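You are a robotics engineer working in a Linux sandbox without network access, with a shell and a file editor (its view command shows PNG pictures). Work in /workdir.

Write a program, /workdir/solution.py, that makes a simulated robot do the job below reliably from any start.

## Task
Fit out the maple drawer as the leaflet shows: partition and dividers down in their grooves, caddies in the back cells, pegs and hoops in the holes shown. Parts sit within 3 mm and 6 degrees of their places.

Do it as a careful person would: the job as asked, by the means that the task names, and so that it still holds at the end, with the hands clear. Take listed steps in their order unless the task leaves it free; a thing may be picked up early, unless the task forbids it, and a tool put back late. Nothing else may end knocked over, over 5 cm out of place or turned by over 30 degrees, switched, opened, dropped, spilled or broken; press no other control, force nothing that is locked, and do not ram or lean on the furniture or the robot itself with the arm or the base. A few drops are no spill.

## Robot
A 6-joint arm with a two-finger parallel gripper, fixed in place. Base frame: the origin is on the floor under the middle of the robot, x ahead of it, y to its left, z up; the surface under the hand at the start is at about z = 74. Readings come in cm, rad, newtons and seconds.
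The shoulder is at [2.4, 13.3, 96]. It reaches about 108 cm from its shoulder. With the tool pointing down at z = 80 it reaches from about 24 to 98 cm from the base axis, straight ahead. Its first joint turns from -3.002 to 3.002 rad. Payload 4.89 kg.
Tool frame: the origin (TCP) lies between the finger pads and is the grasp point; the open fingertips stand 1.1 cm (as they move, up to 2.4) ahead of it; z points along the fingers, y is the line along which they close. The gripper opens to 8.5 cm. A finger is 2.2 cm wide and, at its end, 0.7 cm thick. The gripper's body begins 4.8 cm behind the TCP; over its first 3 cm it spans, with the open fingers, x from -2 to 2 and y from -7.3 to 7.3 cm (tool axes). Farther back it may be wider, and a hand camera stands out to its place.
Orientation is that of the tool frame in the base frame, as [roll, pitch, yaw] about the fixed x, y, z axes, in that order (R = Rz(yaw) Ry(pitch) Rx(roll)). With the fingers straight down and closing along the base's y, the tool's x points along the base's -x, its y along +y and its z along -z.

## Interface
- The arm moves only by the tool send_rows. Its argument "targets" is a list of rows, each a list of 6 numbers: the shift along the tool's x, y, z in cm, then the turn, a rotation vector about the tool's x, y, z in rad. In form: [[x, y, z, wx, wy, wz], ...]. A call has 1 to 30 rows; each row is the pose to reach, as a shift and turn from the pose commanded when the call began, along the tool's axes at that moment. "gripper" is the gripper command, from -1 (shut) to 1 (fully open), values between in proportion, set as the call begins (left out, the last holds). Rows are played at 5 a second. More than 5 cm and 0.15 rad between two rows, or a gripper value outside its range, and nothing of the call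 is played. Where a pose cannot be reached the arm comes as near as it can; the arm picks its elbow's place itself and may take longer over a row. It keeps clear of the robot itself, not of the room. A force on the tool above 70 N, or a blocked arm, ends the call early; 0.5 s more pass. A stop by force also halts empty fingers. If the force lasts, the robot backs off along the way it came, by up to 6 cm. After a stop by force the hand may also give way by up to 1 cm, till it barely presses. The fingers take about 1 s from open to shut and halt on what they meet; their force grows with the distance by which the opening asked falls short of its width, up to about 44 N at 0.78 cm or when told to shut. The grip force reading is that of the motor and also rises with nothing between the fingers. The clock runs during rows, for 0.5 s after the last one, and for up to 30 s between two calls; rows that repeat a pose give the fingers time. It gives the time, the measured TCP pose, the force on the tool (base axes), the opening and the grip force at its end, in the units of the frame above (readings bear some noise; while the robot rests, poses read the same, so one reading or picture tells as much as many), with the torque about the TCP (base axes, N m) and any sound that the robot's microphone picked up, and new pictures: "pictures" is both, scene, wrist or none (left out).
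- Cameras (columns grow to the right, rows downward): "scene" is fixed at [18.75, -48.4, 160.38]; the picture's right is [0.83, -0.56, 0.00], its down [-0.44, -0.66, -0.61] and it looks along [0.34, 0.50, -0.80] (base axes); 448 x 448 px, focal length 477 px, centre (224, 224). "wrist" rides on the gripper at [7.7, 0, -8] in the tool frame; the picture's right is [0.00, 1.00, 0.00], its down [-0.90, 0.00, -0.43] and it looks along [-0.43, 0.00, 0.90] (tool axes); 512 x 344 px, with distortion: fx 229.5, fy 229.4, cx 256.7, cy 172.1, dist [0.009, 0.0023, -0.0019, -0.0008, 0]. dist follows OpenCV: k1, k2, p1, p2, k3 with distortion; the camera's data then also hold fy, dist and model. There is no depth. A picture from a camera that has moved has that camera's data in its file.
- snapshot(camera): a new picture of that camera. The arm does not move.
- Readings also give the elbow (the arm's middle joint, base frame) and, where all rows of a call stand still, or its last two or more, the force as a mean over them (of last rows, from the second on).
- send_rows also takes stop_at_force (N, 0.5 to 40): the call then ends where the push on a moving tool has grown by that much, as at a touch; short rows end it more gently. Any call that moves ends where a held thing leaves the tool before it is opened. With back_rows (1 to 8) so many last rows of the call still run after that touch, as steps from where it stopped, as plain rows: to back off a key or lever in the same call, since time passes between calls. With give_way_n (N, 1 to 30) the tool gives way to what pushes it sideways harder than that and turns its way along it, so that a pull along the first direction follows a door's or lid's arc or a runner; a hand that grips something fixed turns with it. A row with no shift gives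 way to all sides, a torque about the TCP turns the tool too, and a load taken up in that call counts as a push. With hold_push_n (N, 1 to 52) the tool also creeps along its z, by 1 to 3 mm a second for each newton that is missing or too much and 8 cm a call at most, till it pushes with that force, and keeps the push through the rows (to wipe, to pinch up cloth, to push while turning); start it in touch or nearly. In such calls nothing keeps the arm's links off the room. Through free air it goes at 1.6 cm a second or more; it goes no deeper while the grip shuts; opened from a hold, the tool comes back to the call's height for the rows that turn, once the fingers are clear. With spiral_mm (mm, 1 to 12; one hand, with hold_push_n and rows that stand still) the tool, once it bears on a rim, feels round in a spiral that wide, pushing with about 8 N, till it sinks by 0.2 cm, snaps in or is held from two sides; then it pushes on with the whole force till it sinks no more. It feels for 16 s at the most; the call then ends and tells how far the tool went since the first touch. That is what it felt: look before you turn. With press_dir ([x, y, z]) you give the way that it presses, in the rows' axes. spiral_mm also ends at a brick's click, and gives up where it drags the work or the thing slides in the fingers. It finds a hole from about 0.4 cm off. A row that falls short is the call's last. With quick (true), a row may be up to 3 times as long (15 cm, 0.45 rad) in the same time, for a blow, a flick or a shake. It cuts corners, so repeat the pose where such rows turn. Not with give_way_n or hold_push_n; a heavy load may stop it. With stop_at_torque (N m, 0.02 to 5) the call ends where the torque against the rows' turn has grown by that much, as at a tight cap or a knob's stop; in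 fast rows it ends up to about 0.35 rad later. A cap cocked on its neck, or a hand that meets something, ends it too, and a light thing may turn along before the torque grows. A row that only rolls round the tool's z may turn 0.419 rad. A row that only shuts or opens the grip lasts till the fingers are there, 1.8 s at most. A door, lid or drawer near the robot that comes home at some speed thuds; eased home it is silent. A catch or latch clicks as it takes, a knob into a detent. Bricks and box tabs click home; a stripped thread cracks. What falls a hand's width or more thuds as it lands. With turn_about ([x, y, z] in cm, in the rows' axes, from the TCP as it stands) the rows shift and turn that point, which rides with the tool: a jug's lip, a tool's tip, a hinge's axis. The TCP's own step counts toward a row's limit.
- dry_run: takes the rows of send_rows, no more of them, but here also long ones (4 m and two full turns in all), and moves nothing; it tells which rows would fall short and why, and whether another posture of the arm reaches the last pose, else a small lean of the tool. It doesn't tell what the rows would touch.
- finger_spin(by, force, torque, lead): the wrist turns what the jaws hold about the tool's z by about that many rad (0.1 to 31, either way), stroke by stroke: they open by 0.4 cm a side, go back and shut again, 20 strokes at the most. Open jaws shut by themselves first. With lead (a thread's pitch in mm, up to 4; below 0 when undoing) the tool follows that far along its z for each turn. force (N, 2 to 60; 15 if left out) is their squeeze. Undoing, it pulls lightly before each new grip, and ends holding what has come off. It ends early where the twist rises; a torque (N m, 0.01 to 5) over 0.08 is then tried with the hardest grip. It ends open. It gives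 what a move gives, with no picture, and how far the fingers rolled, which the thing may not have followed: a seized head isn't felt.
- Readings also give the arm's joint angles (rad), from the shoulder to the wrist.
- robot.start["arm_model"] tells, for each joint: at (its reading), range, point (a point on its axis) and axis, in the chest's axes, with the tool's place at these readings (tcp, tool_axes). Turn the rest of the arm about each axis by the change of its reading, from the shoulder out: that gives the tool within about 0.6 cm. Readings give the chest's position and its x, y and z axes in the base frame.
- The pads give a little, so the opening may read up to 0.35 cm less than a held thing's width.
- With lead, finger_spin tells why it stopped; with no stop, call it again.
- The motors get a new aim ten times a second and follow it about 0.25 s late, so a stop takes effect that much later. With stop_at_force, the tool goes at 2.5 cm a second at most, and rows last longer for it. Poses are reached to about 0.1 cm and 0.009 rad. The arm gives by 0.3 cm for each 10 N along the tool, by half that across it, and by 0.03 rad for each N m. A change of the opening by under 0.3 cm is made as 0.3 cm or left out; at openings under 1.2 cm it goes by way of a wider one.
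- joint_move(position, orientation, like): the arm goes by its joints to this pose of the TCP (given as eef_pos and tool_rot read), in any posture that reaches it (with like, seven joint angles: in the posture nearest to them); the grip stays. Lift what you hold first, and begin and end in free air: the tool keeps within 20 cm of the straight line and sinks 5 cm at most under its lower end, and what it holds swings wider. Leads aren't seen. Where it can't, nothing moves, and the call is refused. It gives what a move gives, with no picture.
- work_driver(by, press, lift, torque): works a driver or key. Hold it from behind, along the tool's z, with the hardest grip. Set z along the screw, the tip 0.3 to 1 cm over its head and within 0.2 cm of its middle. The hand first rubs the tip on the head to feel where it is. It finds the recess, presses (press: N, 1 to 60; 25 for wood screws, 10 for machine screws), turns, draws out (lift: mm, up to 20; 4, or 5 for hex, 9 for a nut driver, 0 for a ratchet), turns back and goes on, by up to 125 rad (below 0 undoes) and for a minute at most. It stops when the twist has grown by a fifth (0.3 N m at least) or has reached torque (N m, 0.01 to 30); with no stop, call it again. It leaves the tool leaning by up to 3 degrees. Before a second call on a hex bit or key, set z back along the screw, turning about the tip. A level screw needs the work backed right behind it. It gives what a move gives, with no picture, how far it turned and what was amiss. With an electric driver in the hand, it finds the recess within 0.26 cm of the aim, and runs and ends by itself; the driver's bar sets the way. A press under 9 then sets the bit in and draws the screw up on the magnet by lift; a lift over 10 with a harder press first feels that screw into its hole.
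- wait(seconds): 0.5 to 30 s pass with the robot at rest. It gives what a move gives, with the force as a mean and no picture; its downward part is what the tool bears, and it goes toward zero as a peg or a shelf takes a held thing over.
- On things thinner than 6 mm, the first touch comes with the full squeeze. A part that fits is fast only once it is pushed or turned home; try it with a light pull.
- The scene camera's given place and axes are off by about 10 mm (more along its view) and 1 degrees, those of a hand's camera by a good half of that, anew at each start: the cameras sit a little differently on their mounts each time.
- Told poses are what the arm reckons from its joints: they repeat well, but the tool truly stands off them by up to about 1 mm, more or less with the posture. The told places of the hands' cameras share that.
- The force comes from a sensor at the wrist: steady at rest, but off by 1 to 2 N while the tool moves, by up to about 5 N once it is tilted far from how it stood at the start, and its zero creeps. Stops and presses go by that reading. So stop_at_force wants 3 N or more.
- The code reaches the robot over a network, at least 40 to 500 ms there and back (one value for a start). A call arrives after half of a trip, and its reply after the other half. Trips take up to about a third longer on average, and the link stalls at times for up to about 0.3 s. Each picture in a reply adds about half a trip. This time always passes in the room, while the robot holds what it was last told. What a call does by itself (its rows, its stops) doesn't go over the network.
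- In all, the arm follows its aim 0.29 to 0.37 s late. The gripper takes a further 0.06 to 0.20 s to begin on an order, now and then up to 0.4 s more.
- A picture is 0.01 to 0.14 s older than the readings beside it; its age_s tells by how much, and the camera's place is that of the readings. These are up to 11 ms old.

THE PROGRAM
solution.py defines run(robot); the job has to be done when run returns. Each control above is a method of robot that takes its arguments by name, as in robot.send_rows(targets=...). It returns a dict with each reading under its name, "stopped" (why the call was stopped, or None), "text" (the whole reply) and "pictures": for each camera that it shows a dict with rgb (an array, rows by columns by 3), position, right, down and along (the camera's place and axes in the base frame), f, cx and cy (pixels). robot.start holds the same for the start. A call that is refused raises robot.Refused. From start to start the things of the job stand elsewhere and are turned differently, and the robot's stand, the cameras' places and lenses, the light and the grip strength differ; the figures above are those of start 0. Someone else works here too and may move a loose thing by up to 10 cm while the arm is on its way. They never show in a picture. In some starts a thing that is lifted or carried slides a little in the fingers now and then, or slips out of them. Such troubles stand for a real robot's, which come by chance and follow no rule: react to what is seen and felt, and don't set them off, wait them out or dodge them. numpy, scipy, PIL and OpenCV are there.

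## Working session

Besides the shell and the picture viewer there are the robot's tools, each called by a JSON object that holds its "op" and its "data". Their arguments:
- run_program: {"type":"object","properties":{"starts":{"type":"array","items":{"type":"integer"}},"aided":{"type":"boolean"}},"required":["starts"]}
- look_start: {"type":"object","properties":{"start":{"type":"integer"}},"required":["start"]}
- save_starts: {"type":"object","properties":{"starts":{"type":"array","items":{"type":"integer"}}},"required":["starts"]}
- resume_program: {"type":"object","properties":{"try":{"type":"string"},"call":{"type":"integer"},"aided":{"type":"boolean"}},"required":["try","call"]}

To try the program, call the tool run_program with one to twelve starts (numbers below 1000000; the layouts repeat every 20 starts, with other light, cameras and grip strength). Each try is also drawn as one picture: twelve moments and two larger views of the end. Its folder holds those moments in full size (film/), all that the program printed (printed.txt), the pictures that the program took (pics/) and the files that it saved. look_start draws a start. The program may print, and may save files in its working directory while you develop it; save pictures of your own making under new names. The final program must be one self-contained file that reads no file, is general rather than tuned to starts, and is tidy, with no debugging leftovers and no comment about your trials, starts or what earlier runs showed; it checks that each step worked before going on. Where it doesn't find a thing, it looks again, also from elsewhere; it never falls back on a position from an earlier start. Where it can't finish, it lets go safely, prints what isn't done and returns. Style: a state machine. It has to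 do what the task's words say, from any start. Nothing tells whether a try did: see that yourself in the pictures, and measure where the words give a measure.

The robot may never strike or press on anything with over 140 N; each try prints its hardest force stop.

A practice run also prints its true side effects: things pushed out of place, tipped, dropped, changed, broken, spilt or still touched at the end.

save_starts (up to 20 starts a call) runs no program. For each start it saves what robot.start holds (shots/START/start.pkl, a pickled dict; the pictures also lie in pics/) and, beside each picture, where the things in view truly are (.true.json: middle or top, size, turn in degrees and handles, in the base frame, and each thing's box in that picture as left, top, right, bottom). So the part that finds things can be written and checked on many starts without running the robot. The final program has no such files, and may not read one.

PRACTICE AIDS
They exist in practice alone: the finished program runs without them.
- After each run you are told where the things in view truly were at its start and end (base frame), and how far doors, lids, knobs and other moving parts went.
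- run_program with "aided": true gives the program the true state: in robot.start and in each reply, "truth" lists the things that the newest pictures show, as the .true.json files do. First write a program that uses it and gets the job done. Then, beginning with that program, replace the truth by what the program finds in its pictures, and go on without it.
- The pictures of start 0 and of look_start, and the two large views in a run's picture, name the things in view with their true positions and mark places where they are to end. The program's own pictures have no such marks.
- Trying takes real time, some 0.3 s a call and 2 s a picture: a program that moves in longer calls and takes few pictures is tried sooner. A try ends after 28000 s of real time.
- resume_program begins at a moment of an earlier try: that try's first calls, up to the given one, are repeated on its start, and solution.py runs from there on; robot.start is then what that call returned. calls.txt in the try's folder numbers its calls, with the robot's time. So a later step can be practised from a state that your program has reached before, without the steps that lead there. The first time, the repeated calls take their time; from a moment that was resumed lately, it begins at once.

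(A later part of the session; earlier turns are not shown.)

```bash
cd /workdir; cat src/g_world.py
```

```text
# ------------------------------------------------------------------------------ the parts and their places

Grip = collections.namedtuple("Grip", "tool width cost")
Slot = collections.namedtuple("Slot", "kind pose name")
X, Y, Z = np.eye(3)
BOTH_WAYS = [Frame(), level(0, 0, 0, np.pi)]


def grips(point, closing, width, depths, swings, shifts=(0.0,), approach=-Z, cost=0.0):
    """Tool poses in a part's frame: the fingertips pass the point by a depth, swung about the closing line."""
    found = []
    for depth, swing, shift, side in itertools.product(depths, mirrored(*swings) + [0], shifts, (1, -1)):
        y, z = side * closing, turn(swing * closing) @ approach
        x = cross(y, z)
        place = point + shift * cross(y, approach) + (depth - tip_reach(width)) * z
        found.append(Grip(Frame(place, np.c_[x, y, z]), width,
                          cost + abs(swing) + 1.5 * (depths[0] - depth) + 0.3 * abs(shift - shifts[0])))
    return found


def board_grips(thickness, shift):
    return grips([0, 0, -1.0], Y, thickness, (1.4, 0.5), (0.35, 0.7), (shift, -2.2, 2.2, -6.8, 6.8))


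def board_rescues(shape):
    """Grips for a fallen board: across its height from either face, and by its faces at either long edge."""
    (length, thickness, height), found = np.round(shape.size, 1), []
    shifts = [0, *mirrored(2.2, 6.8, length / 2 - 2)]
    for side in (-1, 1):
        found += grips(shape.middle + side * (0.4 - thickness / 2) * -Y, Z, height, (0.25, 0.05, -0.15, -0.35),
                       (0.2, 0.35, 0.5), shifts, -side * Y, 1.0)
        found += grips(shape.middle + side * (height / 2 - 1) * Z, Y, thickness, (1.4, 0.5), (0.35, 0.7, 1.0),
                       shifts, -side * Z, 1.0)
    return found


def hoop_grips(rolls):
    return [grip for roll in rolls for grip in grips([0, 0, 0], turn(roll * X) @ Y, 1.43, (1.35, 0.6), (0.3, 0.6),
                                                     approach=turn(roll * X) @ -Z, cost=abs(roll))]


def body_grips(point, closing, width, depths, approaches, shifts=(0.0,)):
    return [grip for approach in approaches
            for grip in grips(point, closing, width, depths, (0.25, 0.5), shifts, approach, 1.0)]


class Kind:
    """A sort of thing.

    colour: its mean and spread beside maple; rise: how high over the table it rests as supplied;
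    holds: grips for putting it in; rescues: further grips for a fallen one; turns: the ways round it fits;
    lies: the ways it can be laid down; entry: how far over its goal it meets its place;
    play: the yaw that its place allows; wobble: its roll in the fingers.
    """

    def __init__(self, shape, colour, rise=0.0, holds=(), rescues=(), turns=BOTH_WAYS, lies=QUARTER_TURNS[1:3],
                 entry=6.1, play=0.0035, wobble=0.001):
        self.shape, self.colour, self.turns, self.lies = shape, colour, turns, lies
        self.entry, self.play, self.wobble = entry, play, wobble
        self.stances = [(np.eye(3), rise)] + [(QUARTER_TURNS[3], 0.06)] * (shape is PEG)
        self.grips = sorted(holds, key=lambda grip: grip.cost)
        self.all_grips = sorted([*holds, *rescues], key=lambda grip: grip.cost)
        self.sames = turns if shape is PEG else [Frame()]

    def squared(self, pose):
        """A round thing that leans is taken to be turned about its own z so that its y is level."""
        if self.shape is not PEG or abs(pose.R[2, 2]) > 0.99:
            return pose
        return pose @ level(0, 0, 0, np.arctan2(-pose.R[2, 1], -pose.R[2, 0]))

    def rested(self, pose):
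        """The nearest pose in which the thing rests."""
        pose = self.squared(pose)
        axes, rise = max(self.stances, key=lambda stance: stance[0][2] @ pose.R[2])
        x, y, _ = pose(self.shape.middle)
        return level(x, y, TABLE_Z + rise, Frame(R=pose.R @ axes.T).yaw) @ self.shape.lying(axes)


PARTITIONS = Kind(PARTITION, ((0.17, -0.1, -1.2), (0.07, 0.12, 0.4)), 0.8, board_grips(1.2, 0),
                  board_rescues(PARTITION), [Frame()])
LONGS = Kind(LONG_DIVIDER, ((0.1, -0.1, -0.55), (0.08, 0.09, 0.42)), 0.8, board_grips(0.8, 0),
             board_rescues(LONG_DIVIDER))
CROSSES = Kind(CROSS_DIVIDER, ((0.34, -0.26, -0.92), (0.07, 0.11, 0.35)), 0.8, board_grips(0.8, 1.3),
               board_rescues(CROSS_DIVIDER))
CADDIES = Kind(CADDY, ((-0.14, 0.17, -1.15), (0.06, 0.06, 0.5)), 0.0,
               grips([0, 0, -0.9], Y, 1.2, (1.1, 0.5), (0.3, 0.6, 0.85))
               + grips([0, 0, -0.9], X, 3.4, (0.9, 0.5), (0.3, 0.6, 0.85), cost=2.0),
               body_grips([0, 0, -0.9], Y, 1.2, (0.9, 0), (X, -X))
               + body_grips([0, 0, -0.9], X, 3.4, (1.0, 0.4), (Y, -Y))
               + body_grips([0, 0, -5.5], X, 5.26, (0.5, -0.7), (Z, Y, -Y)), lies=QUARTER_TURNS[:5], play=0.02)
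HOOPS = Kind(HOOP, ((-0.09, 0.16, -0.85), (0.05, 0.06, 0.3)), 0.6,
             hoop_grips((0, -0.3, 0.3, -0.6, 0.6, -0.9, 0.9))
             + [grip for side in (-1, 1) for grip in grips([6.45 * side, 0, -2.6], X, 0.6, (0.7, 0.3, 0.05, -0.2),
                                                           (0.4, 0.7, 0.85, 0.95, 1.05, 1.15), cost=3.0)],
             hoop_grips(mirrored(1.2, 1.57, 1.9, 2.3, 2.7, 3.1))
             + [grip for side in (-1, 1) for grip in body_grips([6.45 * side, 0, -3], X, 0.6, (1.0, 0.5), (Y, -Y))],
             entry=0.9, play=0.007, wobble=0.01)
PEGS = Kind(PEG, ((0.17, -0.09, -1.03), (0.08, 0.1, 0.33)), 0.0,
            grips([0, 0, -1.3], Y, 1.97, (0.8,), (0.25, 0.5))
            + grips([0, 0, -2.0], Y, 1.97, (0.6, 0.35, 0.15), (0.5, 0.8, 0.95, 1.1, 1.25), cost=0.5),
            body_grips([0, 0, -3.5], Y, 1.97, (0.8, 0.45), [X], (0, -2, 2))
            + body_grips([0, 0, -5.5], Y, 1.97, (0.8,), [Z]),
            [level(0, 0, 0, yaw) for yaw in np.arange(24) * np.pi / 12], QUARTER_TURNS[3:4], entry=0.9, play=1.0)
FIXTURES = [Kind(LEAFLET, ((-0.06, 0.14, 0), (0.06, 0.07, 0.25))),
            Kind(HOOP_BOARD, ((-0.04, -0.08, -0.05), (0.035, 0.045, 0.2)))]
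BOARDS = [PARTITIONS, LONGS, CROSSES]

# The leaflet's steps in their order, in the drawer's frame.
SLOTS = ([Slot(PARTITIONS, level(0, 9.645, 5.0), "partition")]
         + [Slot(LONGS, level(0, y, 4.6), "long divider") for y in (16.5, 22.905)]
         + [Slot(CROSSES, level(x, 19.73, 4.6, np.pi / 2), "cross divider") for x in (4.4, -4.4)]
         + [Slot(CADDIES, level(8.65, y, 6.4, np.pi / 2), "caddy") for y in (13.17, 19.7, 26.17)]
         + [Slot(HOOPS, level(x, 0, 7.25, np.pi / 2), "hoop") for x in (10, 6, 2)]
         + [Slot(PEGS, level(x, y, 6.6), "peg") for x in (-2, -10) for y in (6.45, -2.15)])
# Flat tops of the drawer's walls, and the feet of the three walls around the pegboard with x pointing inward.
RIMS = [level(0, -9.7, RIM), level(0, 29.8, RIM), level(13.26, 10, RIM, np.pi / 2)]
WALLS = [level(0, -8.96, 0, np.pi / 2), level(-12.51, 0, 0), level(12.51, 0, 0, np.pi)]
STOCK = collections.Counter(FIXTURES + [slot.kind for slot in SLOTS])


class Part:
    """A thing that has been found. One that lies askew keeps its pictures, as one alone does not place it."""

    def __init__(self, kind, pose, views=()):
        self.kind, self.shape, self.pose, self.views, self.slot = kind, kind.shape, pose, list(views), None

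    @property
    def askew(self):
        return bool(self.views)

    @property
    def middle(self):
        return self.pose(self.shape.middle)


# ------------------------------------------------------------------------------ what is known of the table

SEEN = 0.48
RESTING = np.array([0.5, 0.5, 0.03, 0.003, 0.003, 0.1])
ASKEW = np.array([0.5, 0.5, 0.5, 0.1, 0.1, 0.1])
SEATED = np.array([0.2, 0.06, 0.1, 0.002, 0.002, 0.003])
# Ways a part can slip in the fingers: how much better it has to fit and how far it has to have gone to be believed,
# its spread along the tool's x and z and about its y, and the shifts, slides downward and swings to start from.
SLIPS = [(0.08, 0.1, (0.1, 0.02, 0.003), (-0.6, -0.3, 0.3, 0.6), [0], [0]),
         (0.06, 0.38, (0.1, 0.15, 0.003), [0], np.arange(0.3, 2.5, 0.2), [0]),
         (0.15, 0.45, (0.3, 0.4, 0.05), [0], np.arange(-0.5, 2.1, 0.5), np.arange(-0.4, 0.41, 0.1))]


def along(axes, spread):
    """A spread of shifts and turns, given along other axes."""
    return np.sqrt(np.reshape(spread, (2, 3)) ** 2 @ axes ** 2).ravel()


def nearest(poses, pose):
    """The one of the poses that is turned most like a given one."""
    return max(poses, key=lambda other: np.sum(other.R * pose.R))


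def solid_of(things):
    return sum((shape.solid.placed(pose) for shape, pose in things), Solid())


class World:
    def __init__(self):
        self.lens, self.drawer, self.table, self.rack, self.parts = Lens(), None, None, None, []

    def things(self, without=None):
        things = [(DRAWER, self.drawer), (RACK, self.rack)]
        things += [(part.shape, part.pose) for part in self.parts if part is not without]
        return [(shape, pose) for shape, pose in things if pose]

    def screen(self, without=None):
        return solid_of(self.things(without))

    def missing(self, kind):
        return STOCK[kind] - sum(part.kind is kind for part in self.parts)

    def empty_slots(self):
        return [slot for slot in SLOTS if all(part.slot is not slot for part in self.parts)]

    def goals(self, slot):
        return [self.drawer @ slot.pose @ way for way in slot.kind.turns]

    def seated(self, pose, slot):
        goal = nearest(self.goals(slot), pose)
        off = angle(pose.R[:, 2], UP) if slot.kind is PEGS else norm(goal.step_to(pose)[3:])
        return norm(pose.p - goal.p) < 0.35 and off < 0.08

    def seat(self, part, slot):
        part.slot, part.pose, part.views = slot, nearest(self.goals(slot), part.pose), []

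    def track_drawer(self, views):
        """Follow the drawer, and the parts in it; False if the pictures show that it is not where it was."""
        screen = solid_of(self.things()[1:])
        pose = fit_edges(views, DRAWER, self.drawer, [0.5, 0.5, 0, 0, 0, 0.03], (6, 3, 2), screen)
        matches = [match_holes(view, pose, 0.25) for view in views]
        hits, by_holes = edge_hits(views, DRAWER, pose, screen), sum(len(match.holes) for match in matches) >= 8
        log("   drawer edges", self.drawer.step_to(pose)[[0, 1, 5]] * [1, 1, 1000], "sup %.2f n %d" % (edge_support(views, DRAWER, pose, screen), len(hits)), [len(m.holes) for m in matches], pose.step_to(fit_holes(matches, pose))[[0, 1, 5]] * [1, 1, 1000] if by_holes else "")  #dev
        if len(hits) > 40 and hits.mean() < 0.4:
            return False
        if by_holes or len(hits) > 40:
            self.move_drawer(fit_holes(matches, pose) if by_holes else pose)
        return True

    def move_drawer(self, pose):
        for part in self.parts:
            if part.slot:
                part.pose = pose @ self.drawer.inverse() @ part.pose
        self.drawer = pose

    def find_drawer(self, views):
        pose = best_drawer(views, [pose for view in views for pose, _ in grid_guesses(view)])
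        if pose:
            self.move_drawer(pose)
        return bool(pose) and self.track_drawer(views)

    def track(self, part, views):
        """Follow a part in new pictures; False if they do not show it where it was."""
        screen = self.screen(part)
        spread = ASKEW if part.askew else along(part.pose.R, RESTING)
        pose = fit_edges(part.views + views, part.shape, part.pose, spread, (7, 4, 2), screen)
        support = edge_support(views, part.shape, pose, screen)
        log("   track", nm(part), "sup %.2f n %d" % (support, len(edge_hits(views, part.shape, pose, screen))), "step", pose.p - part.pose.p, "%.3f" % norm(part.pose.step_to(pose)[3:]), "err", terr(part, pose))  #dev
        if support > SEEN:
            part.pose = part.kind.squared(pose)
            if part.askew:
                part.views = (part.views + views)[-5:]
                self.brought_to_rest(part)
        return support > SEEN

    def fit_seated(self, part, slot, views):
        return fit_edges(views, part.shape, nearest(self.goals(slot), part.pose), SEATED, (5, 3, 2), self.screen(part))

    def sits(self, part, slot, views):
        """Whether the pictures show a part in a slot. Several of them also tell whether it is all the way down."""
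        screen, pose = self.screen(part), self.fit_seated(part, slot, views)
        support, colour = edge_support(views, part.shape, pose, screen), colour_share(views, part.kind, pose, screen)
        log("   sits", nm(part), "sup %.2f col %.2f" % (support, colour), (self.drawer @ slot.pose).local(pose.p))  #dev
        if len(views) > 1:
            other = fit_edges(views, part.shape, pose.raised(0.5), ASKEW, (5, 3, 2), screen)
            log("     or", "sup %.2f" % edge_support(views, part.shape, other, screen), pose.step_to(other))  #dev
            if not self.seated(other, slot) and edge_support(views, part.shape, other, screen) > support + 0.15:
                return False
        return support > 0.33 and colour > -0.85

    def in_sight(self, part, views):
        return len(edge_hits(views, part.shape, part.pose, self.screen(part))) > 60

    def confirm(self, part, views):
        if not self.in_sight(part, views):
            return True
        return self.sits(part, part.slot, views) if part.slot else self.track(part, views)

    def update(self, views, around=None):
        """Check all that the pictures should show, and look for what is missing, around a point if given."""
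        if not self.track_drawer(views):
            self.find_drawer(views)
        self.parts = [part for part in self.parts if self.confirm(part, views)]
        outline = self.table.outline
        low, high = (outline.min_bound, outline.max_bound) if around is None else (around[:2] - 18, around[:2] + 18)
        cloud = RANDOM.uniform((*low, TABLE_Z + 0.3), (*high, TABLE_Z + 10), (100000, 3))
        cloud = cloud[(outline.find_simplex(cloud[:, :2]) >= 0) | (around is not None)]
        for askew, kind in itertools.product((False, False, True), STOCK):
            if self.missing(kind) and not (askew and kind in FIXTURES):
                self.find(kind, views, cloud[(norm(cloud[:, :2]) < 112) | (kind in FIXTURES)], askew)
            boards = [part for part in self.parts if part.kind in BOARDS and not part.slot]
            if not self.rack and len(boards) == 5:
                self.rack = level(*np.mean([part.middle[:2] for part in boards], 0), TABLE_Z, boards[0].pose.yaw)
        for slot in self.empty_slots():
            part = Part(slot.kind, self.goals(slot)[0])
            if self.missing(slot.kind) and self.in_sight(part, views) and self.sits(part, slot, views):
                self.seat(part, slot)
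                self.parts.append(part)

    def find(self, kind, views, cloud, askew):
        """Add the missing things of a kind that the pictures show, the plainest first."""
        search = Search([Clues(view, self.things()) for view in views], kind, askew)
        found = list(filter(None, (self.polished(search, views, pose) for pose in search.candidates(cloud))))
        while found and self.missing(kind):
            screen = self.screen()
            found = [part for part in found if np.mean(screen.distance(part.pose(kind.shape.probes[0])) < 0) < 0.15]
            merits = np.reshape([(edge_support(views, kind.shape, part.pose, screen),
                                  colour_share(views, kind, part.pose, screen)) for part in found], (-1, 2))
            log("  find", nm(Part(kind, None)), askew, *["%.2f,%.2f/%.1f" % (*m, norm(terr(p, p.pose))) + "*" * int(p.askew) for m, p in sorted(zip(merits, found), key=lambda e: -e[0] @ [1, .4])[:4]])  #dev
            merits = merits @ [1, 0.4] * (merits > [SEEN, 0.05]).all(1)
            if not merits.any():
                return
            part = found.pop(merits.argmax())
            slots = [slot for slot in self.empty_slots() if slot.kind is kind and self.seated(part.pose, slot)]
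            if slots:
                self.seat(part, slots[0])
            self.parts.append(part)

    def polished(self, search, views, pose):
        """A guess as a part, fitted to the edges and turned the right way round."""
        kind, shape, screen = search.kind, search.shape, self.screen()

        def fitted(start, spread):
            return fit_edges(views, shape, start, spread, (3, 2), screen)

        def evidence(other):
            return (edge_hits(views, shape, other, screen) - 0.4).sum() + 2 * other.R[2, 2]

        pose = fitted(pose, ASKEW if search.fallen else along(pose.R, RESTING))
        if edge_support(views, shape, pose, screen) < 0.75 * SEEN:
            return None
        loose = max((fitted(pose @ shape.turned(axes), ASKEW) for axes in HALF_TURNS), key=evidence)
        return self.brought_to_rest(Part(kind, kind.squared(loose), views))

    def brought_to_rest(self, part):
        """Take a part that seems askew to rest as usual, if its pictures bear that out nearly as well."""
        screen, pose = self.screen(part), part.kind.rested(part.pose)
        pose = fit_edges(part.views, part.shape, pose, along(pose.R, RESTING), (3, 2), screen)
        loose, resting = (edge_support(part.views, part.shape, other, screen) for other in (part.pose, pose))
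        if resting > loose - 0.1:
            part.pose, part.views = pose, []
        return part

    def track_held(self, part, view):
        """Follow a part in the fingers, where it may have slid or swung; False if the picture does not show it."""
        hold, screen = view.tool.inverse() @ part.pose, self.screen(part)

        def fitted(shift, slide, swing, slack):
            start = (view.tool.nudged([shift, 0, 0, 0, swing, 0]) @ hold).raised(-slide)
            spread = along(hold.R, [slack[0], 0.15, slack[1], part.kind.wobble, slack[2], part.kind.wobble])
            pose = fit_edges([view], part.shape, start, spread, (5, 3, 2), screen)
            crosswise = edge_hits([view], part.shape, pose, screen, 0.7)
            merit = edge_support([view], part.shape, pose, screen) + crosswise.sum() / (len(crosswise) + 2)
            return merit / 2, pose

        best = firm = fitted(0, 0, 0, (0.08, 0.02, 0.003))
        notes = [best]  #dev
        for margin, least, slack, *starts in SLIPS[:2 if part.kind in BOARDS else 3]:
            other = max((fitted(*start, slack) for start in itertools.product(*starts)), key=lambda entry: entry[0])
            notes.append(other)  #dev
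            if other[0] > best[0] + margin and norm(other[1](part.shape.foot) - firm[1](part.shape.foot)) > least:
                best = other
        log("   held", nm(part), *["%s%.2f %s" % ("*" * (p is best[1]), s, (view.tool.inverse() @ p @ hold.inverse()).step_to(Frame()) * [-1, -1, -1, -1000, -1000, -1000]) for s, p in notes], "err", terr(part, best[1]))  #dev
        self.notes = notes  #dev
        if best[0] > 0.8 * SEEN:
            part.pose = best[1]
        return best[0] > 0.8 * SEEN
```

```bash
cd /workdir; cat src/h_plan.py
```

```text
# ------------------------------------------------------------------------------ planning

HOVER, WIDEST = 6.5, 8.5
SIGHT = np.array([-0.3, 0.0, 0.954])
Plan = collections.namedtuple("Plan", "cost part grip pick opening aside", defaults=[None] * 5)
Shove = collections.namedtuple("Shove", "part start end")


def fits_round(shape, grip, opening):
    """Whether the open hand stays clear of the shape that it is to grip."""
    hand = hand_shape(round(opening, 1))
    return min(shape.solid.distance(grip.tool(hand.skin)).min(),
               hand.solid.distance(grip.tool.local(shape.skin)).min()) > 0.15


class Obstacles:
    """The table and the things on it."""

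    def __init__(self, things):
        self.solid = solid_of(things)
        self.skin = np.concatenate([pose(shape.skin) for shape, pose in things] + [np.zeros((1, 3))])

    def gap(self, shape, pose):
        """About how far a shape at this pose stays from everything."""
        points, skin = pose(shape.skin), pose.local(self.skin)
        skin = skin[(np.abs(skin - shape.middle) < shape.size / 2 + 1.5).all(1)]
        low = points[points[:, 2] < TABLE_Z + 11]
        near = self.solid.near(pose(shape.middle), norm(shape.size) / 2)
        return min(shape.solid.distance(skin).min(initial=9), near.distance(low).min(initial=9),
                   points[:, 2].min() - TABLE_Z)

    @staticmethod
    def cells(points):
        return tuple(np.clip(points[:, :2] + 100.5, 0, 259).astype(int).T)

    def heights(self):
        heights = np.full((260, 260), TABLE_Z, np.float32)
        np.maximum.at(heights, self.cells(self.skin), self.skin[:, 2])
        return ndimage.maximum_filter(heights, 5)

    def rise(self, points):
        """How far these points have to go up to be over everything."""
        return (self.heights[self.cells(points)] - points[:, 2]).max()


class Planner:
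    """Chooses grips and ways that the arm reaches and that keep clear of things."""

    def __init__(self, arm, world):
        self.arm, self.world = arm, world

    def strain(self, tool, lift):
        """How far the wrist has to roll for a pose of the tool; infinite if the arm cannot work there."""
        if not all(self.arm.reaches(pose) for pose in (tool, tool.backed(HOVER), tool.raised(lift))):
            return np.inf
        return 0.04 * self.arm.posture(tool)[1] ** 2

    def crowding(self, tool, widths, obstacles):
        """How near the hand comes to things at a pose and on its way there; infinite if it would touch."""
        gap = min(obstacles.gap(hand_shape(round(width, 1)), tool.backed(back))
                  for width, back in [(width, 0) for width in widths] + [(max(widths), 2), (max(widths), 5)])
        wrist = self.arm.wrist_points(tool)
        if gap < 0.1 or min(obstacles.solid.distance(wrist).min(), wrist[:, 2].min() - TABLE_Z) < 7.5:
            return np.inf
        return 1.5 * max(1.2 - gap, 0) ** 2

    def best_tool(self, tools, widths, obstacles, lift, bound):
        """The cost and the pose of the best of these tool poses, if it costs less than the bound."""
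        best = bound, None
        leans = np.arccos(np.clip([-tool.R[2, 2] for tool in tools], -1, 1))
        costs = 2 * leans ** 2 + 0.5 * leans + [0.08 * (3 - np.sum(tool.R * self.arm.aim.R)) for tool in tools]
        for index in np.argsort(costs):
            tool, cost = tools[index], costs[index]
            if cost < best[0] and leans[index] < 1.3:
                cost += self.strain(tool, lift)
                cost += self.crowding(tool, widths, obstacles) if cost < best[0] else 0
                best = (cost, tool) if cost < best[0] else best
        return best

    def place(self, part, hold, width, goals, obstacles=None, bound=np.inf):
        """The cost and the tool's pose for putting a part, held this way, on the best of the goals."""
        tools = [goal @ hold.inverse() for goal in goals]
        tools = [tool for tool in tools if tool.R[2] @ CAMERA_ON_TOOL > 3]
        obstacles = obstacles or Obstacles(self.world.things(part))
        return self.best_tool(tools, [min(width + 1, WIDEST)], obstacles, part.kind.entry + 2, bound)

    def pick(self, part, goals, grips, pose=None):
        """The best plan for taking a part, as it is or from another pose, to one of the goals; or None."""
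        best, obstacles = Plan(np.inf), Obstacles(self.world.things(part))
        poses = [(pose or part.pose) @ way for way in part.kind.sames]
        for grip, (spare, extra) in itertools.product(grips, ((2.0, 0.0), (1.1, 0.8))):
            opening, bound = min(grip.width + spare, WIDEST), best.cost - grip.cost - extra
            if bound <= 0:
                continue
            taking, tool = self.best_tool([way @ grip.tool for way in poses], [grip.width, opening], obstacles, 3, bound)
            if tool and fits_round(part.shape, grip, opening):
                putting, end = self.place(part, grip.tool.inverse(), grip.width, goals, obstacles, bound - taking)
                best = Plan(grip.cost + extra + taking + putting, part, grip, tool, opening) if end else best
        return best if best.part else None

    def ladders(self, part):
        """Poses of a board that stands on its end on the pegboard and leans on a wall."""
        lean = Frame([RIM * np.tan(0.1) + 0.15, 0, 0], turn([0, -0.1, 0]))
        stands = [part.shape.lying(np.c_[Z, X, Y] @ way).shifted(X * part.shape.size[1] / 2) for way in HALF_TURNS]
        poses = [self.world.drawer @ wall @ lean @ stand for wall in WALLS for stand in stands]
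        others = Obstacles(self.world.things(part)[1:])
        return [pose for pose in poses if others.gap(part.shape, pose) > 1.5]

    def clearings(self, part):
        """Poses of a part that lies on the table, at the two places with the most room around them."""
        table, obstacles, poses = self.world.table, Obstacles(self.world.things(part)), []
        points = table.points[np.abs(norm((table.points - self.arm.shoulder)[..., :2]) - 60) < 17]
        room = np.minimum(0.7 * table.room(points), obstacles.solid.distance(points + 0.5 * UP))
        for _ in range(2):
            point = points[room.argmax()]
            room[norm(points - point) < 20] = 0
            poses += [level(*point, yaw) @ part.shape.lying(axes)
                      for axes in part.kind.lies for yaw in np.arange(8) * np.pi / 4]
        return [pose for pose in poses if obstacles.gap(part.shape, pose.raised(1.0)) > 0.95
                and table.room(pose(part.shape.skin)).min() > 2]

    def direct(self, part, goals):
        return self.pick(part, goals, part.kind.grips)

    def detour(self, part, goals):
        """A plan for putting a part aside: so that it can be taken to a goal from there, or at least into the open."""
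        kind, clearings = part.kind, self.clearings(part)
        onward = [pose for pose in (self.ladders(part) if kind in BOARDS else clearings)
                  if self.pick(part, goals, kind.grips, pose)]
        for poses in (onward, clearings):
            poses = [pose @ way for pose in poses for way in kind.sames]
            plan = self.pick(part, poses, kind.all_grips)
            if plan:
                return plan._replace(aside=poses)
        return None

    def slides(self, part, way):
        """Whether a part can go this way without pressing into anything."""
        obstacles = Obstacles(self.world.things(part))
        gaps = [obstacles.gap(part.shape, part.pose.shifted(share * way)) for share in np.linspace(0, 1, 7)]
        return min(gaps) > min(gaps[0], 0) - 0.25

    def stroke(self, part, way):
        """Two poses between which the shut fingers push a part this way and touch nothing else; or None."""
        obstacles, alone = Obstacles(self.world.things(part)), Obstacles([(part.shape, part.pose)])
        hand, ahead, heading = hand_shape(0.0), unit(way), np.arctan2(way[1], way[0])
        for depth, quarter in itertools.product((0.7, 0.2), (1, 3, 0, 2)):
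            axes = hand_axes(heading + quarter * np.pi / 2)
            tool = Frame(part.pose(part.shape.pivot) + (tip_reach(0) - depth) * UP, axes)
            poses = (tool.shifted(-back * ahead) for back in np.arange(16, 0, -0.3))
            touch = next((pose for pose in poses if alone.gap(hand, pose) < 0.1), tool)
            start, end = touch.shifted(-1.2 * ahead), touch.shifted(way)
            if all(self.strain(pose, 0) + self.crowding(pose, [0.0], obstacles) < np.inf
                   for pose in [start] + self.arm.between(start, end, 1.5, 1)):
                return start, end
        return None

    def shove(self, part, _):
        """A plan for pushing a part that cannot be gripped to where it can."""
        longest, clearings = part.pose.R[:, part.shape.size.argmax()], self.clearings(part)
        for length, eighth in itertools.product((5.5, 9.0), (0, 4, 2, 6, 1, 3, 5, 7)):
            way = length * spin(np.arctan2(longest[1], longest[0]) + eighth * np.pi / 4) @ X
            if self.slides(part, way) and self.world.table.room(part.middle[None] + way)[0] > 8:
                stroke = self.stroke(part, way)
                if stroke and self.pick(part, clearings, part.kind.all_grips, part.pose.shifted(way)):
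                    return Shove(part, *stroke)
        return None

    def plan(self, parts, goals):
        """The simplest plan for one of these parts. Those in the drawer come first, those under others last."""
        options = []
        for part in parts:
            outside = (np.abs(self.world.drawer.local(part.middle) - DRAWER.middle) > DRAWER.size / 2)[:2].any()
            covered, distance = not self.slides(part, 6 * UP), norm(part.middle - goals[0].p)
            options += [((outside, method == self.shove, covered, rank, not part.askew, distance), method, part)
                        for rank, method in enumerate((self.direct, self.detour, self.shove))]
        for key, method, part in sorted(options, key=lambda option: option[0]):
            plan = method(part, goals)
            log("   chose", method.__name__, np.array(key), part.middle, part.pose.R[2], bool(plan))  #dev
            if plan:
                return plan
        return None

    def route(self, end, held=None):
        """Waypoints that take the hand, and a part in it, over everything to a pose."""
        start, obstacles = self.arm.aim, Obstacles(self.world.things(held))
        body = np.concatenate([hand_shape(width).skin for width in (0.0, WIDEST)])
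        if held:
            body = np.concatenate([body, self.arm.pose.local(held.pose(held.shape.skin))])
        height = min(start.p[2], end.p[2])
        for _ in range(4):
            over = [self.arm.drawn_in(pose.at_height(max(height, pose.p[2]))) for pose in (start, end)]
            path = [over[0]] + self.arm.between(*over, 2.0, 0.1)
            rises = [pose.p[2] + obstacles.rise(pose(body)) + 2.0 for pose in path]
            if all(rise < pose.p[2] + 0.3 for rise, pose in zip(rises, path)):
                break
            height = max(rises)
        return over

    def viewpoint(self, eye, target, yaw):
        """A pose of the tool that puts the camera at the eye, or as near as it gets, looking at the target."""
        inward = unit((self.arm.shoulder - eye) * [1, 1, 0])
        for way in range(0, 60, 2):
            place, axes = eye + way * inward, hand_axes(yaw)
            sight, wanted = axes @ SIGHT, unit(target - place)
            axes = turn(unit(cross(sight, wanted)) * angle(sight, wanted)) @ axes
            pose = Frame(place - axes @ CAMERA_ON_TOOL, axes)
            if self.arm.reaches(pose, 1.5):
                return pose
        return None
```

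```bash
cd /workdir; cat src/i_job.py; cat dev/t10.py dev/drop.py dev/set_all.py dev/mk.sh
```

```text
# ------------------------------------------------------------------------------ the job

# Camera places, points to look at and yaws of the hand that cover the table within the arm's reach.
SURVEY = [((48, 15, 124), (60, 15), 0), ((36, -24, 114), (42, -22), -0.3), ((55, -6, 112), (58, -8), -1.5),
          ((58, -32, 112), (61, -38), -1.5), ((66, -28, 112), (83, -28), -0.3), ((68, 6, 114), (88, 2), 0),
          ((70, 30, 112), (68, 42), 1.4), ((46, 54, 112), (60, 44), 0.3)]
CLOSE_VIEWS = [((0, -8, 25), 1.4), ((-12, 0, 23), 0), ((0, -3, 25), -1.4)]
WIGGLES = (0.14, 0.22, 0.32)


class Stuck(Exception):
    """The job cannot go on."""


class Job:
    """The state machine. Each state is a method that returns the next state, or None at the end."""

    def __init__(self, robot):
        self.robot, self.arm, self.world = robot, Arm(robot), World()
        self.planner = Planner(self.arm, self.world)
        self.tries = collections.Counter()
        self.slot = self.part = self.plan = self.aside = self.hold = self.target = self.last_seen = None

    def run(self):
        state = self.survey
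        try:
            while state:
                self.robot.tag = state.__name__; log("%6.1f" % self.arm.reply["clock"], state.__name__, self.slot.name if self.slot else "", self.arm.pose.p, "w", self.arm.width)  #dev
                state = state()
        except (Stuck, self.robot.Refused) as trouble:
            self.give_up(trouble)

    # Helpers of the states.

    def count(self, what, most):
        """Count another try at something for the present slot."""
        key = what, SLOTS.index(self.slot) if self.slot else None
        self.tries[key] += 1
        if self.tries[key] > most:
            raise Stuck(f"could not {what}")
        return self.tries[key]

    def picture(self):
        reply = {**self.arm.reply, **self.robot.snapshot(camera="wrist")}
        set_truth(reply)  #dev
        return View(reply, self.world.lens)

    def holding(self):
        """Whether the part is still in the fingers; it is taken to move with them."""
        if self.hold:
            self.part.pose = self.arm.pose @ self.hold
        return bool(self.hold) and self.arm.width > 0.25

    def travel(self, end, width=None):
        first, second = self.planner.route(end, self.part if self.holding() else None)
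        return self.arm.move(first, first, second, end, rest=2, width=width)

    def look_from(self, eye, target, yaw):
        pose = self.planner.viewpoint(np.array(eye, float), np.array(target, float), yaw)
        if pose:
            self.travel(self.planner.route(pose, self.part if self.holding() else None)[1])
        return self.picture()

    def look_over_table(self, attempt=1):
        shift = np.array([-4, 5, 3]) * (attempt - 1)
        return [self.look_from(eye + shift, (*target, PEGBOARD_Z), yaw) for eye, target, yaw in SURVEY]

    def look_around(self, point, radius=13, height=29):
        heading = self.arm.posture(Frame(point, DOWN))[0]
        target = np.r_[point[:2], TABLE_Z + 3]
        yaws = heading + np.array([-1.9, 0, 1.9]) * (1 if self.arm.split(self.arm.aim)[6] < heading else -1)
        return [self.look_from(target + spin(yaw) @ [-radius, 0, height], target, yaw) for yaw in yaws]

    def let_go(self):
        self.hold = None
        self.arm.jaws(min(self.arm.width + 1.0, WIDEST))
        self.arm.move(self.arm.aim.backed(2), self.arm.aim.backed(HOVER + 1), stride=2.0, rest=2)

    def lose(self):
        """Forget the part, and note where to look for it."""
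        log("   LOSE", self.arm.pose.p, self.arm.reply["stopped"], self.arm.reply.get("heard"))  #dev
        self.last_seen, self.hold = self.part.middle, None
        self.world.parts.remove(self.part)
        return self.search

    def height(self):
        """How far the held part is above its goal."""
        return self.arm.pose.p[2] - self.target.p[2]

    def goals(self):
        return self.aside or self.world.goals(self.slot)

    def aim_at(self, goals):
        """Set the tool's target for the held part from what is known now; False if there is none."""
        self.hold = self.arm.pose.inverse() @ self.part.pose
        self.target = self.planner.place(self.part, self.hold, self.arm.width, goals)[1]
        return bool(self.target)

    def measure(self):
        """Look at the held part and the drawer together; False if either is not as expected."""
        view = self.picture()
        return (self.holding() and self.world.track_held(self.part, view) and self.world.track_drawer([view])
                and (self.aim_at([nearest(self.goals(), self.part.pose)]) or self.aim_at(self.goals())))

    def wiggle(self, radius):
        """Circle with a light push on the part, so that it drops over the edge that it has caught on."""
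        middle, hold = self.arm.aim.at_height(self.arm.pose.p[2] - 0.2) @ self.hold, self.hold.inverse()
        twist = radius / 20 * (self.part.kind in (HOOPS, CADDIES))
        poses = [Frame(middle.p + spin(phase) @ [radius, 0, 0], spin(twist * np.sin(2 * phase)) @ middle.R) @ hold
                 for phase in np.linspace(0, 2.5 * np.pi, 11)]
        self.arm.play([middle @ hold] + poses + [middle @ hold])

    # The states.

    def survey(self):
        """Look over the table, learn the camera from the pegboard, and find all things."""
        attempt = self.count("find the drawer", 3)
        views = self.look_over_table(attempt)
        guesses = [guess for view in views for guess in grid_guesses(view, 1)]
        if not guesses:
            return self.survey
        grid = max(guesses, key=lambda guess: len(guess[1].holes))[0].p
        views += [self.look_from(grid + offset, grid, yaw) for offset, yaw in CLOSE_VIEWS]
        self.world.lens.mount = np.zeros(6)
        self.world.drawer = calibrate(views, self.world.lens)
        if not self.world.drawer:
            return self.survey
        log("  mount", self.world.lens.mount, "drawer", self.world.drawer.p, self.world.drawer.yaw)  #dev
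        self.world.table = Table(views)
        self.world.update(views[:len(SURVEY) + 1])
        self.world.table.add(self.world.things())
        return self.choose

    def choose(self):
        """Choose a part for the leaflet's next step, and how to take it."""
        slots = self.world.empty_slots()
        if not slots:
            return self.inspect
        self.slot = slots[0]
        parts = [part for part in self.world.parts if part.kind is self.slot.kind and not part.slot]
        self.plan = self.planner.plan(parts, self.world.goals(self.slot))
        if not self.plan:
            self.last_seen = parts[0].middle if parts else self.last_seen
            return self.search
        self.part = self.plan.part
        if isinstance(self.plan, Shove):
            return self.shove
        self.aside = self.plan.aside
        return self.approach

    def shove(self):
        """Push a fallen part, which the fingers cannot get round, clear of its neighbours."""
        self.count(f"push the {self.slot.name} clear", 5)
        arm, (part, start, end) = self.arm, self.plan
        self.travel(start.backed(HOVER), 0)
        if arm.feel(start):
            arm.feel(end, 10)
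            log("   shoved", arm.pose.p - start.p, end.p - start.p, arm.force, (arm.reply["stopped"] or "")[:50])  #dev
            part.pose = part.pose.shifted(arm.pose.p - start.p)
            arm.move(arm.aim.shifted(unit(start.p - end.p)))
        arm.move(arm.aim.backed(HOVER), stride=2.0)
        return self.lose()

    def search(self):
        """Look again for what is missing: first where it was last seen, then everywhere."""
        attempt = self.count(f"find a {self.slot.name} that can be taken", 9)
        if self.last_seen is None or attempt % 3 == 0:
            self.world.update(self.look_over_table(1 + attempt // 3 % 2))
        else:
            radius, height = (13, 29) if attempt % 3 == 1 else (9, 22)
            self.world.update(self.look_around(self.last_seen, radius, height), self.last_seen)
        return self.choose

    def approach(self):
        """Hover over the part and see where it is now."""
        self.count(f"get at the {self.slot.name}", 12)
        log("   plan cost %.2f" % self.plan.cost, "grip", self.plan.grip.tool.p, "lean %.2f" % angle(self.plan.pick.R[:, 2], -UP), "open", self.plan.opening, "roll %.2f" % self.arm.posture(self.plan.pick)[1])  #dev
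        self.travel(self.plan.pick.backed(HOVER), self.plan.opening)
        if not self.world.track(self.part, [self.picture()]):
            return self.lose()
        grips = self.part.kind.all_grips if self.aside else self.part.kind.grips
        before, self.plan = self.plan, self.planner.pick(self.part, self.goals(), grips)
        if not self.plan:
            return self.choose
        change = before.pick.step_to(self.plan.pick)
        return self.grasp if norm(change[:3]) < 1.5 and norm(change[3:]) < 0.3 else self.approach

    def grasp(self):
        """Put the fingers round the part, check that it is between them, and close them."""
        arm, part, pick = self.arm, self.part, self.plan.pick
        arm.move(pick.backed(4.0), pick.backed(3.0), stride=2.0, rest=0, width=self.plan.opening)
        arm.feel(pick)
        log("   at pick", arm.pose.step_to(pick) * [1, 1, 1, 1e3, 1e3, 1e3], (arm.reply["stopped"] or "")[:60])  #dev
        seen = self.world.track(part, [self.picture()])
        step = min((arm.pose.step_to(part.pose @ way @ self.plan.grip.tool) for way in part.kind.sames), key=norm)
        if not seen or (np.abs(step[:3]) > [0.6, 0.4, 0.5]).any():
            arm.move(arm.aim.backed(HOVER), stride=2.0)
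            return self.choose if seen else self.lose()
        arm.jaws(0)
        log("   closed", arm.width, "step", step)  #dev
        if abs(arm.width - self.plan.grip.width) > 0.35:
            arm.jaws(self.plan.opening)
            arm.move(arm.aim.backed(HOVER), stride=2.0)
            return self.lose()
        self.hold = Frame().nudged(step * [1, 0, 1, 0, 1, 0]) @ self.plan.grip.tool.inverse()
        part.views = []
        return self.carry

    def carry(self):
        """Lift the part and take it to above its goal."""
        self.count(f"carry the {self.slot.name}", 16)
        if self.holding() and self.aim_at(self.goals()):
            step = self.arm.pose.step_to(self.target)
            if not self.aside and norm(step[:2]) < 0.5 and abs(step[2]) < 1.5 and norm(step[3:]) < 0.1:
                return self.insert
            self.arm.move(self.arm.aim.raised(2.0), stride=1.2, rest=0)
        if self.holding() and self.target:
            self.travel(self.planner.route(self.target.raised(self.part.kind.entry + 2.5), self.part)[1])
        if not self.holding():
            return self.lose()
        if not self.target:
            raise Stuck(f"could not bring the {self.slot.name} to its place")
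        return self.carry if self.arm.stopped else self.set_aside if self.aside else self.align

    def set_aside(self):
        """Put the part down by feel, to take it anew with a better grip."""
        arm, part = self.arm, self.part
        self.measure()
        if self.holding() and self.target:
            arm.move(self.target.at_height(arm.aim.p[2]), self.target.raised(2.5), stride=2.0, rest=0)
            arm.feel(self.target.raised(-1.0), 4)
            log("   aside %.2f" % self.height(), part.pose.R[2], arm.force, (arm.reply["stopped"] or "")[:50])  #dev
        if not self.holding():
            return self.lose()
        self.let_go()
        part.views = [self.picture()]
        return self.choose if self.world.track(part, part.views) else self.lose()

    def align(self):
        """Bring the part just above its place, by what the camera shows of both."""
        self.count(f"line up the {self.slot.name}", 12)
        tolerances = [0.008, 0.008, self.part.kind.play]
        for attempt in range(4):
            if not self.measure():
                return self.reorient if self.holding() else self.lose()
            hover = self.target.raised(self.part.kind.entry + 1.2)
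            log("   off", hover.p - self.arm.pose.p, turn_vector(hover.R @ self.arm.pose.R.T) * 1e3)  #dev
            near = norm(hover.p - self.arm.pose.p) < 0.3
            if attempt and near and (attempt > 1 or self.arm.turned_as(hover, tolerances)):
                break
            if self.height() > self.part.kind.entry + 3.5:
                self.arm.move(hover.at_height(self.arm.aim.p[2]), hover.raised(1.0), stride=2.0, rest=0)
            if not self.holding() or not self.arm.settle(hover, tolerances):
                return self.carry
        return self.insert

    def reorient(self):
        """Look for the drawer from higher up, with the part in the hand."""
        self.count(f"see the {self.slot.name} and the drawer together", 3)
        views = self.look_around(self.world.drawer([0, 6, 0]), 12, 36)
        if self.holding() and not self.world.track_drawer(views):
            self.world.find_drawer(views)
        return self.carry

    def insert(self):
        """Lower the part by feel, and search in small circles where it catches."""
        arm, kind = self.arm, self.part.kind
        attempt = self.count(f"get the {self.slot.name} down into its place", 7)
        foot = self.hold(kind.shape.foot)
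        self.target = Frame(self.target(foot) - arm.pose.R @ foot, arm.aim.R)
        arm.move(self.target.raised(min(self.height(), kind.entry + 0.7)), rest=0)
        if kind in BOARDS and attempt > 1 and self.height() > kind.entry:
            arm.move(self.target.raised(kind.entry), stride=0.3, rest=2)
            self.wiggle(WIGGLES[(attempt - 2) % 3])
        for caught in range(4):
            arm.feel(arm.aim.at_height(self.target.p[2] - 0.5), 4 + 2 * caught)
            log("   down %.2f" % self.height(), (arm.pose.p - self.target.p)[:2], arm.force, arm.reply["wrist_torque"], (arm.reply["stopped"] or "")[:50])  #dev
            if not self.holding():
                return self.lose()
            if self.height() < (1.5 if kind.entry > 1.5 else 0.28 if caught < 3 else 0.65):
                return self.centre
            if caught == 3 or kind in BOARDS and self.height() > 3.6:
                break
            if kind is PEGS or kind is HOOPS and caught == 1:
                arm.play([arm.aim] * 10, hold_push_n=10, spiral_mm=3 + caught, press_dir=list(-arm.aim.R[2]))
            else:
                self.wiggle(WIGGLES[caught])
            log("   searched %.2f" % self.height(), (arm.pose.p - self.target.p)[:2], arm.force, arm.reply["wrist_torque"], (arm.reply["stopped"] or "")[:70])  #dev
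        arm.move(arm.aim.at_height(self.target.p[2] + kind.entry + 3), stride=1.0, rest=2)
        return self.lose() if not self.holding() else self.straighten if kind in BOARDS else self.align

    def straighten(self):
        """Press a board that has caught, and so may have swung in the fingers, lightly onto the drawer's flat rim."""
        arm, part = self.arm, self.part
        rims = [self.world.drawer @ rim.raised(part.shape.size[2]) @ way for rim in RIMS for way in BOTH_WAYS]
        if self.aim_at(rims) and arm.move(self.target.raised(3.0), stride=3.0):
            arm.feel(self.target.raised(-2.0), 12)
            arm.move(arm.aim.raised(-0.2), rest=3)
            log("   on rim %.2f" % self.height(), arm.force, (arm.reply["stopped"] or "")[:50])  #dev
            if self.holding():
                self.hold = arm.pose.inverse() @ part.pose.at_height(rims[0].p[2] - 0.1)
        return self.carry

    def centre(self):
        """Slide a board in its grooves till its notches are where the cross dividers will come down."""
        arm, world = self.arm, self.world
        for _ in range(4 * (self.part.kind in (PARTITIONS, LONGS))):
            views = [self.picture()]
            if not (self.holding() and world.track_drawer(views)):
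                break
            shift = world.drawer.local(world.fit_seated(self.part, self.slot, views).p)[0]
            log("   centre %.2f" % shift)  #dev
            if abs(shift) < 0.05:
                break
            aim = arm.aim.shifted(-np.clip(shift, -0.25, 0.25) * world.drawer.R[:, 0])
            arm.move(aim.raised(0.5), aim, stride=0.5, rest=2)
        return self.release if self.holding() else self.lose()

    def release(self):
        """Let go, back off, and check that the part sits in its place."""
        self.let_go()
        views = [self.picture()]
        self.world.track_drawer(views)
        if not self.world.sits(self.part, self.slot, views):
            return self.lose()
        self.world.seat(self.part, self.slot)
        return self.choose

    def inspect(self):
        """Look at the finished drawer from three sides, and go back to whatever is out of place."""
        self.count("get all parts to stay in their places", 3)
        middle = self.world.drawer([0, 9, 0])
        self.world.update(self.look_around(middle, 12, 31), middle)
        if self.world.empty_slots():
            return self.choose
        print("All parts sit in their places.")
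        return None

    def give_up(self, trouble):
        """Put down what the hand holds, draw back, and tell what is left to do."""
        log("GIVE UP", trouble)  #dev
        if self.holding():
            self.arm.feel(self.arm.aim.at_height(TABLE_Z + 2.5))
            self.let_go()
        self.arm.move(self.arm.drawn_in(self.arm.aim.at_height(max(self.arm.aim.p[2], TABLE_Z + 22))))
        left = collections.Counter(slot.name for slot in self.world.empty_slots())
        print(f"Stopped: {trouble}. Not in place:", ", ".join(f"{count} x {name}" for name, count in left.items()))


def run(robot):
    Job(robot).run()
from sv import *
import time,lib,copy
lib.LOG=open('/dev/null','w')
class R: pass
rng=np.random.default_rng(int(sys.argv[1]))
def world(s):
    f=f'/workdir/dev/w_{s}.pkl'
    C,L,V,D,T=survey(s); W=World(); W.lens=L; W.drawer=D; W.table=Table(V)
    K=list(STOCK)
    if not os.path.exists(f):
        W.update(V[:9]); pickle.dump(([(K.index(p.kind),p.pose.p,p.pose.R) for p in W.parts],W.rack.p,W.rack.R),open(f,'wb'))
    ps,rp,rR=pickle.load(open(f,'rb')); W.parts=[Part(K[k],Frame(p,R_)) for k,p,R_ in ps]; W.rack=Frame(rp,rR)
    W.table.add(W.things()); r=R(); r.start=C[0][2]; return W,Planner(Arm(r),W)
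def lean(t): return '%.2f'%angle(t.R[:,2],-UP)
if __name__=='__main__':
  for s in map(int,sys.argv[2:]):
    W,P=world(s); print('==',s,W.drawer.p,'%.2f'%W.drawer.yaw)
    for n,slot in enumerate(SLOTS):
        part=min([p for p in W.parts if p.kind is slot.kind and not p.slot],key=lambda p:norm(p.middle-W.drawer.p))
        if n in (0,1,3,4,5,8,10,12):
            home=part.pose; O=Obstacles(W.things(part)); k=part.kind
            f=rng.uniform(0,1)*(rng.uniform()<.5); c=part.middle*(1-f)+W.drawer(slot.pose.p)*f
            for t in range(200):
                xy=c[:2]+rng.normal(size=2)*(3+t*.05); yaw=home.yaw+rng.normal()*.4 if k in BOARDS else rng.uniform(0,7)
                ax=k.lies[rng.integers(k is CADDIES,len(k.lies))]
                pose=level(*xy,74,yaw)@k.shape.lying(ax)
                z=[z for z in (0,.8,1.5,2.3,2.22) if O.gap(k.shape,pose.raised(z+.05))>0.01]
                if z: break
            if k in BOARDS and n<4 and rng.uniform()<.6:
                a=rng.uniform(.6,1.1); ax=turn([-a,0,0])@HALF_TURNS[0]; q=level(home.p[0]+rng.normal()*.5,home.p[1]+3.7,76.3)@k.shape.lying(ax); pose=q.shifted([0,q.p[1]*0+home.p[1]+3.7-q(k.shape.skin)[:,1].max(),0]); z=[0]; xy=np.array([a*10,0])
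            part.pose=pose.raised(z[0]); t=time.time(); out=[]
            for step in range(4):
                goals=W.goals(slot); pl=P.plan([part],goals)
                if not pl: out.append('NONE'); break
                if isinstance(pl,Shove):
                    w=pl.end.p-pl.start.p; w=w-1.2*unit(w); part.pose=part.pose.shifted(w); out.append('shove %s'%w[:2].round()); continue
                aside=pl.aside
                c_,e=P.place(part,pl.grip.tool.inverse(),pl.grip.width,aside or goals)
                part.pose=e@pl.grip.tool.inverse()
                out.append('%s w%.1f c%.1f %s>%s'%('aside(%d)'%len(aside) if aside else 'direct',pl.grip.width,pl.cost,lean(pl.pick),lean(e))+(' '+str(part.middle[:2].round()) if aside else ''))
                if not aside: break
            print(nm(part),xy.round(),z[0],' | '.join(out),'t %.0f'%(time.time()-t),flush=True)
        part.pose=W.goals(slot)[0]; part.slot=slot


# ---- development only: let parts fall on the way, and go on with the next slot when stuck
DROP_RANDOM = np.random.default_rng()
DROPS = {int(DROP_RANDOM.choice(c)) for c in DROP_SETS}
ONLY = globals().get("ONLY")
_travel = Job.travel
def travel(self, end, width=None):
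    n = SLOTS.index(self.slot) if self.slot else None
    if self.hold and n in DROPS and self.robot.tag == "carry":
        DROPS.remove(n)
        a, b = self.planner.route(end, self.part)
        up, on = self.arm.between(self.arm.aim, a, 4.5, 0.13), self.arm.between(a, b, 4.5, 0.13)
        k = len(up) + (0 if DROP_RANDOM.uniform() < 0.55 else DROP_RANDOM.integers(1, len(on) + 2))
        rows = up + [a] + on + [b] * 4
        self.arm.play(rows[:min(k, 26)])
        self.arm.play(rows[k:k + 2], gripper=float(np.interp(self.arm.width + 0.7, JAW_WIDTHS, JAW_ORDERS)))
        self.arm.jaws(0)
        log("   DROPPED", self.slot.name, self.arm.pose.p, k - len(up), len(on))
        return False
    return _travel(self, end, width)
Job.travel = travel
def skip(self, slot):
    ghost = Part(slot.kind, Frame([0, 0, -500])); ghost.slot = slot; ghost.ghost = True
    self.world.parts.append(ghost); STOCK[slot.kind] += 1
def run_on(self):
    state = self.survey
    while state:
        try:
            self.robot.tag = state.__name__; log("%6.1f" % self.arm.reply["clock"], state.__name__, self.slot.name if self.slot else "", self.arm.pose.p, "w", self.arm.width)
            first = state.__name__ == "survey"
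            state = state()
            if first and ONLY:
                for n, slot in enumerate(SLOTS):
                    if n not in ONLY: skip(self, slot)
        except Stuck as trouble:
            self.give_up(trouble)
            if not self.slot or not self.world.empty_slots(): return
            print("skipped", SLOTS.index(self.slot)); skip(self, self.slot)
            for part in self.world.parts:
                if part.kind is self.slot.kind and part.askew: part.slot = Slot(None, None, ""); part.ghost = True
            state = self.choose
Job.run = run_on
_confirm = World.confirm
World.confirm = lambda self, part, views: hasattr(part, "ghost") or _confirm(self, part, views)
_count = Job.count
Job.count = lambda self, what, most: _count(self, what, 4 if what.startswith("find a ") else most)
DROP_SETS = [[0, 1, 2], [3, 4], [5, 6, 7], [8, 9, 10], [11, 12, 13, 14]]
#!/bin/bash
# mk.sh dev|final [extra dev files]
cd /workdir; F="src/a_base.py src/b_arm.py src/b2_shapes.py src/c_camera.py src/d_fit.py src/e_drawer.py src/f_search.py src/g_world.py src/h_plan.py src/i_job.py"
m=$1; shift
if [ $m = dev ]; then cat $F dev/devlog.py "$@" dev/tail.py > solution.py; else cat $F | grep -v '#dev$' > solution.py; fi
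python -c "compile(open('solution.py').read(),'s','exec')"; wc -l solution.py
```

```bash
cd /workdir; cat dev/devlog.py dev/tail.py; dev/mk.sh dev; ls runs | tail -30; df -h /workdir | tail -1
```

```text
# ---- development only
np.set_printoptions(precision=2, suppress=True, linewidth=250)
LOG = None
TRUTH = {}
def log(*a):
    global LOG
    LOG = LOG or open("log.txt", "w")
    print(*a, file=LOG, flush=True)
def nm(part):
    return {PARTITIONS: "partition", LONGS: "long", CROSSES: "cross", CADDIES: "caddy", HOOPS: "hoop", PEGS: "peg", FIXTURES[0]: "leaflet", FIXTURES[1]: "board"}[part.kind]
def set_truth(reply):
    T = reply.get("truth", [])
    T = T["things"] if isinstance(T, dict) else T
    for t in T:
        TRUTH[(t["name"], tuple(t["centre"]))] = reply["clock"]
def terr(part, pose):
    p = pose(part.shape.middle)
    c = [(np.array(k[1]), t) for k, t in TRUTH.items() if nm(part) in k[0]]
    return p - min(c, key=lambda e: norm(e[0] - p) - 0.01 * e[1])[0] if c else np.zeros(3)


# ---- development only
import pickle, time, traceback
class Recorder:
    def __init__(s, robot):
        s._r = robot; s.start = robot.start; s.Refused = robot.Refused; s.tag = ""; s.n = -1
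        s.f = open("calls.pks", "wb"); s.put("start", {}, robot.start)
    def put(s, name, kw, r):
        s.n += 1; pickle.dump((name, kw, r, s.tag), s.f); s.f.flush()
    def __getattr__(s, name):
        f = getattr(s._r, name)
        def call(**kw):
            try:
                r = f(**kw)
            except Exception as e:
                s.put(name, kw, {"refused": str(e)}); raise
            s.put(name, kw, r); return r
        return call
_run = run
def run(robot):
    try:
        _run(Recorder(robot))
    except Exception:
        print(traceback.format_exc()[-900:])
1824 solution.py
009_start46
009_start47
009_start48
009_start49
010_start50
010_start51
010_start52
010_start53
010_start54
010_start55
010_start56
010_start57
010_start58
010_start59
011_start61
012_start61
013_start60
013_start62
013_start63
013_start64
013_start65
013_start66
013_start67
013_start68
013_start69
013_start70
013_start71
013_start72
014_start73
014_start74
/dev/vda        252G  4.7G   77G   6% /
```

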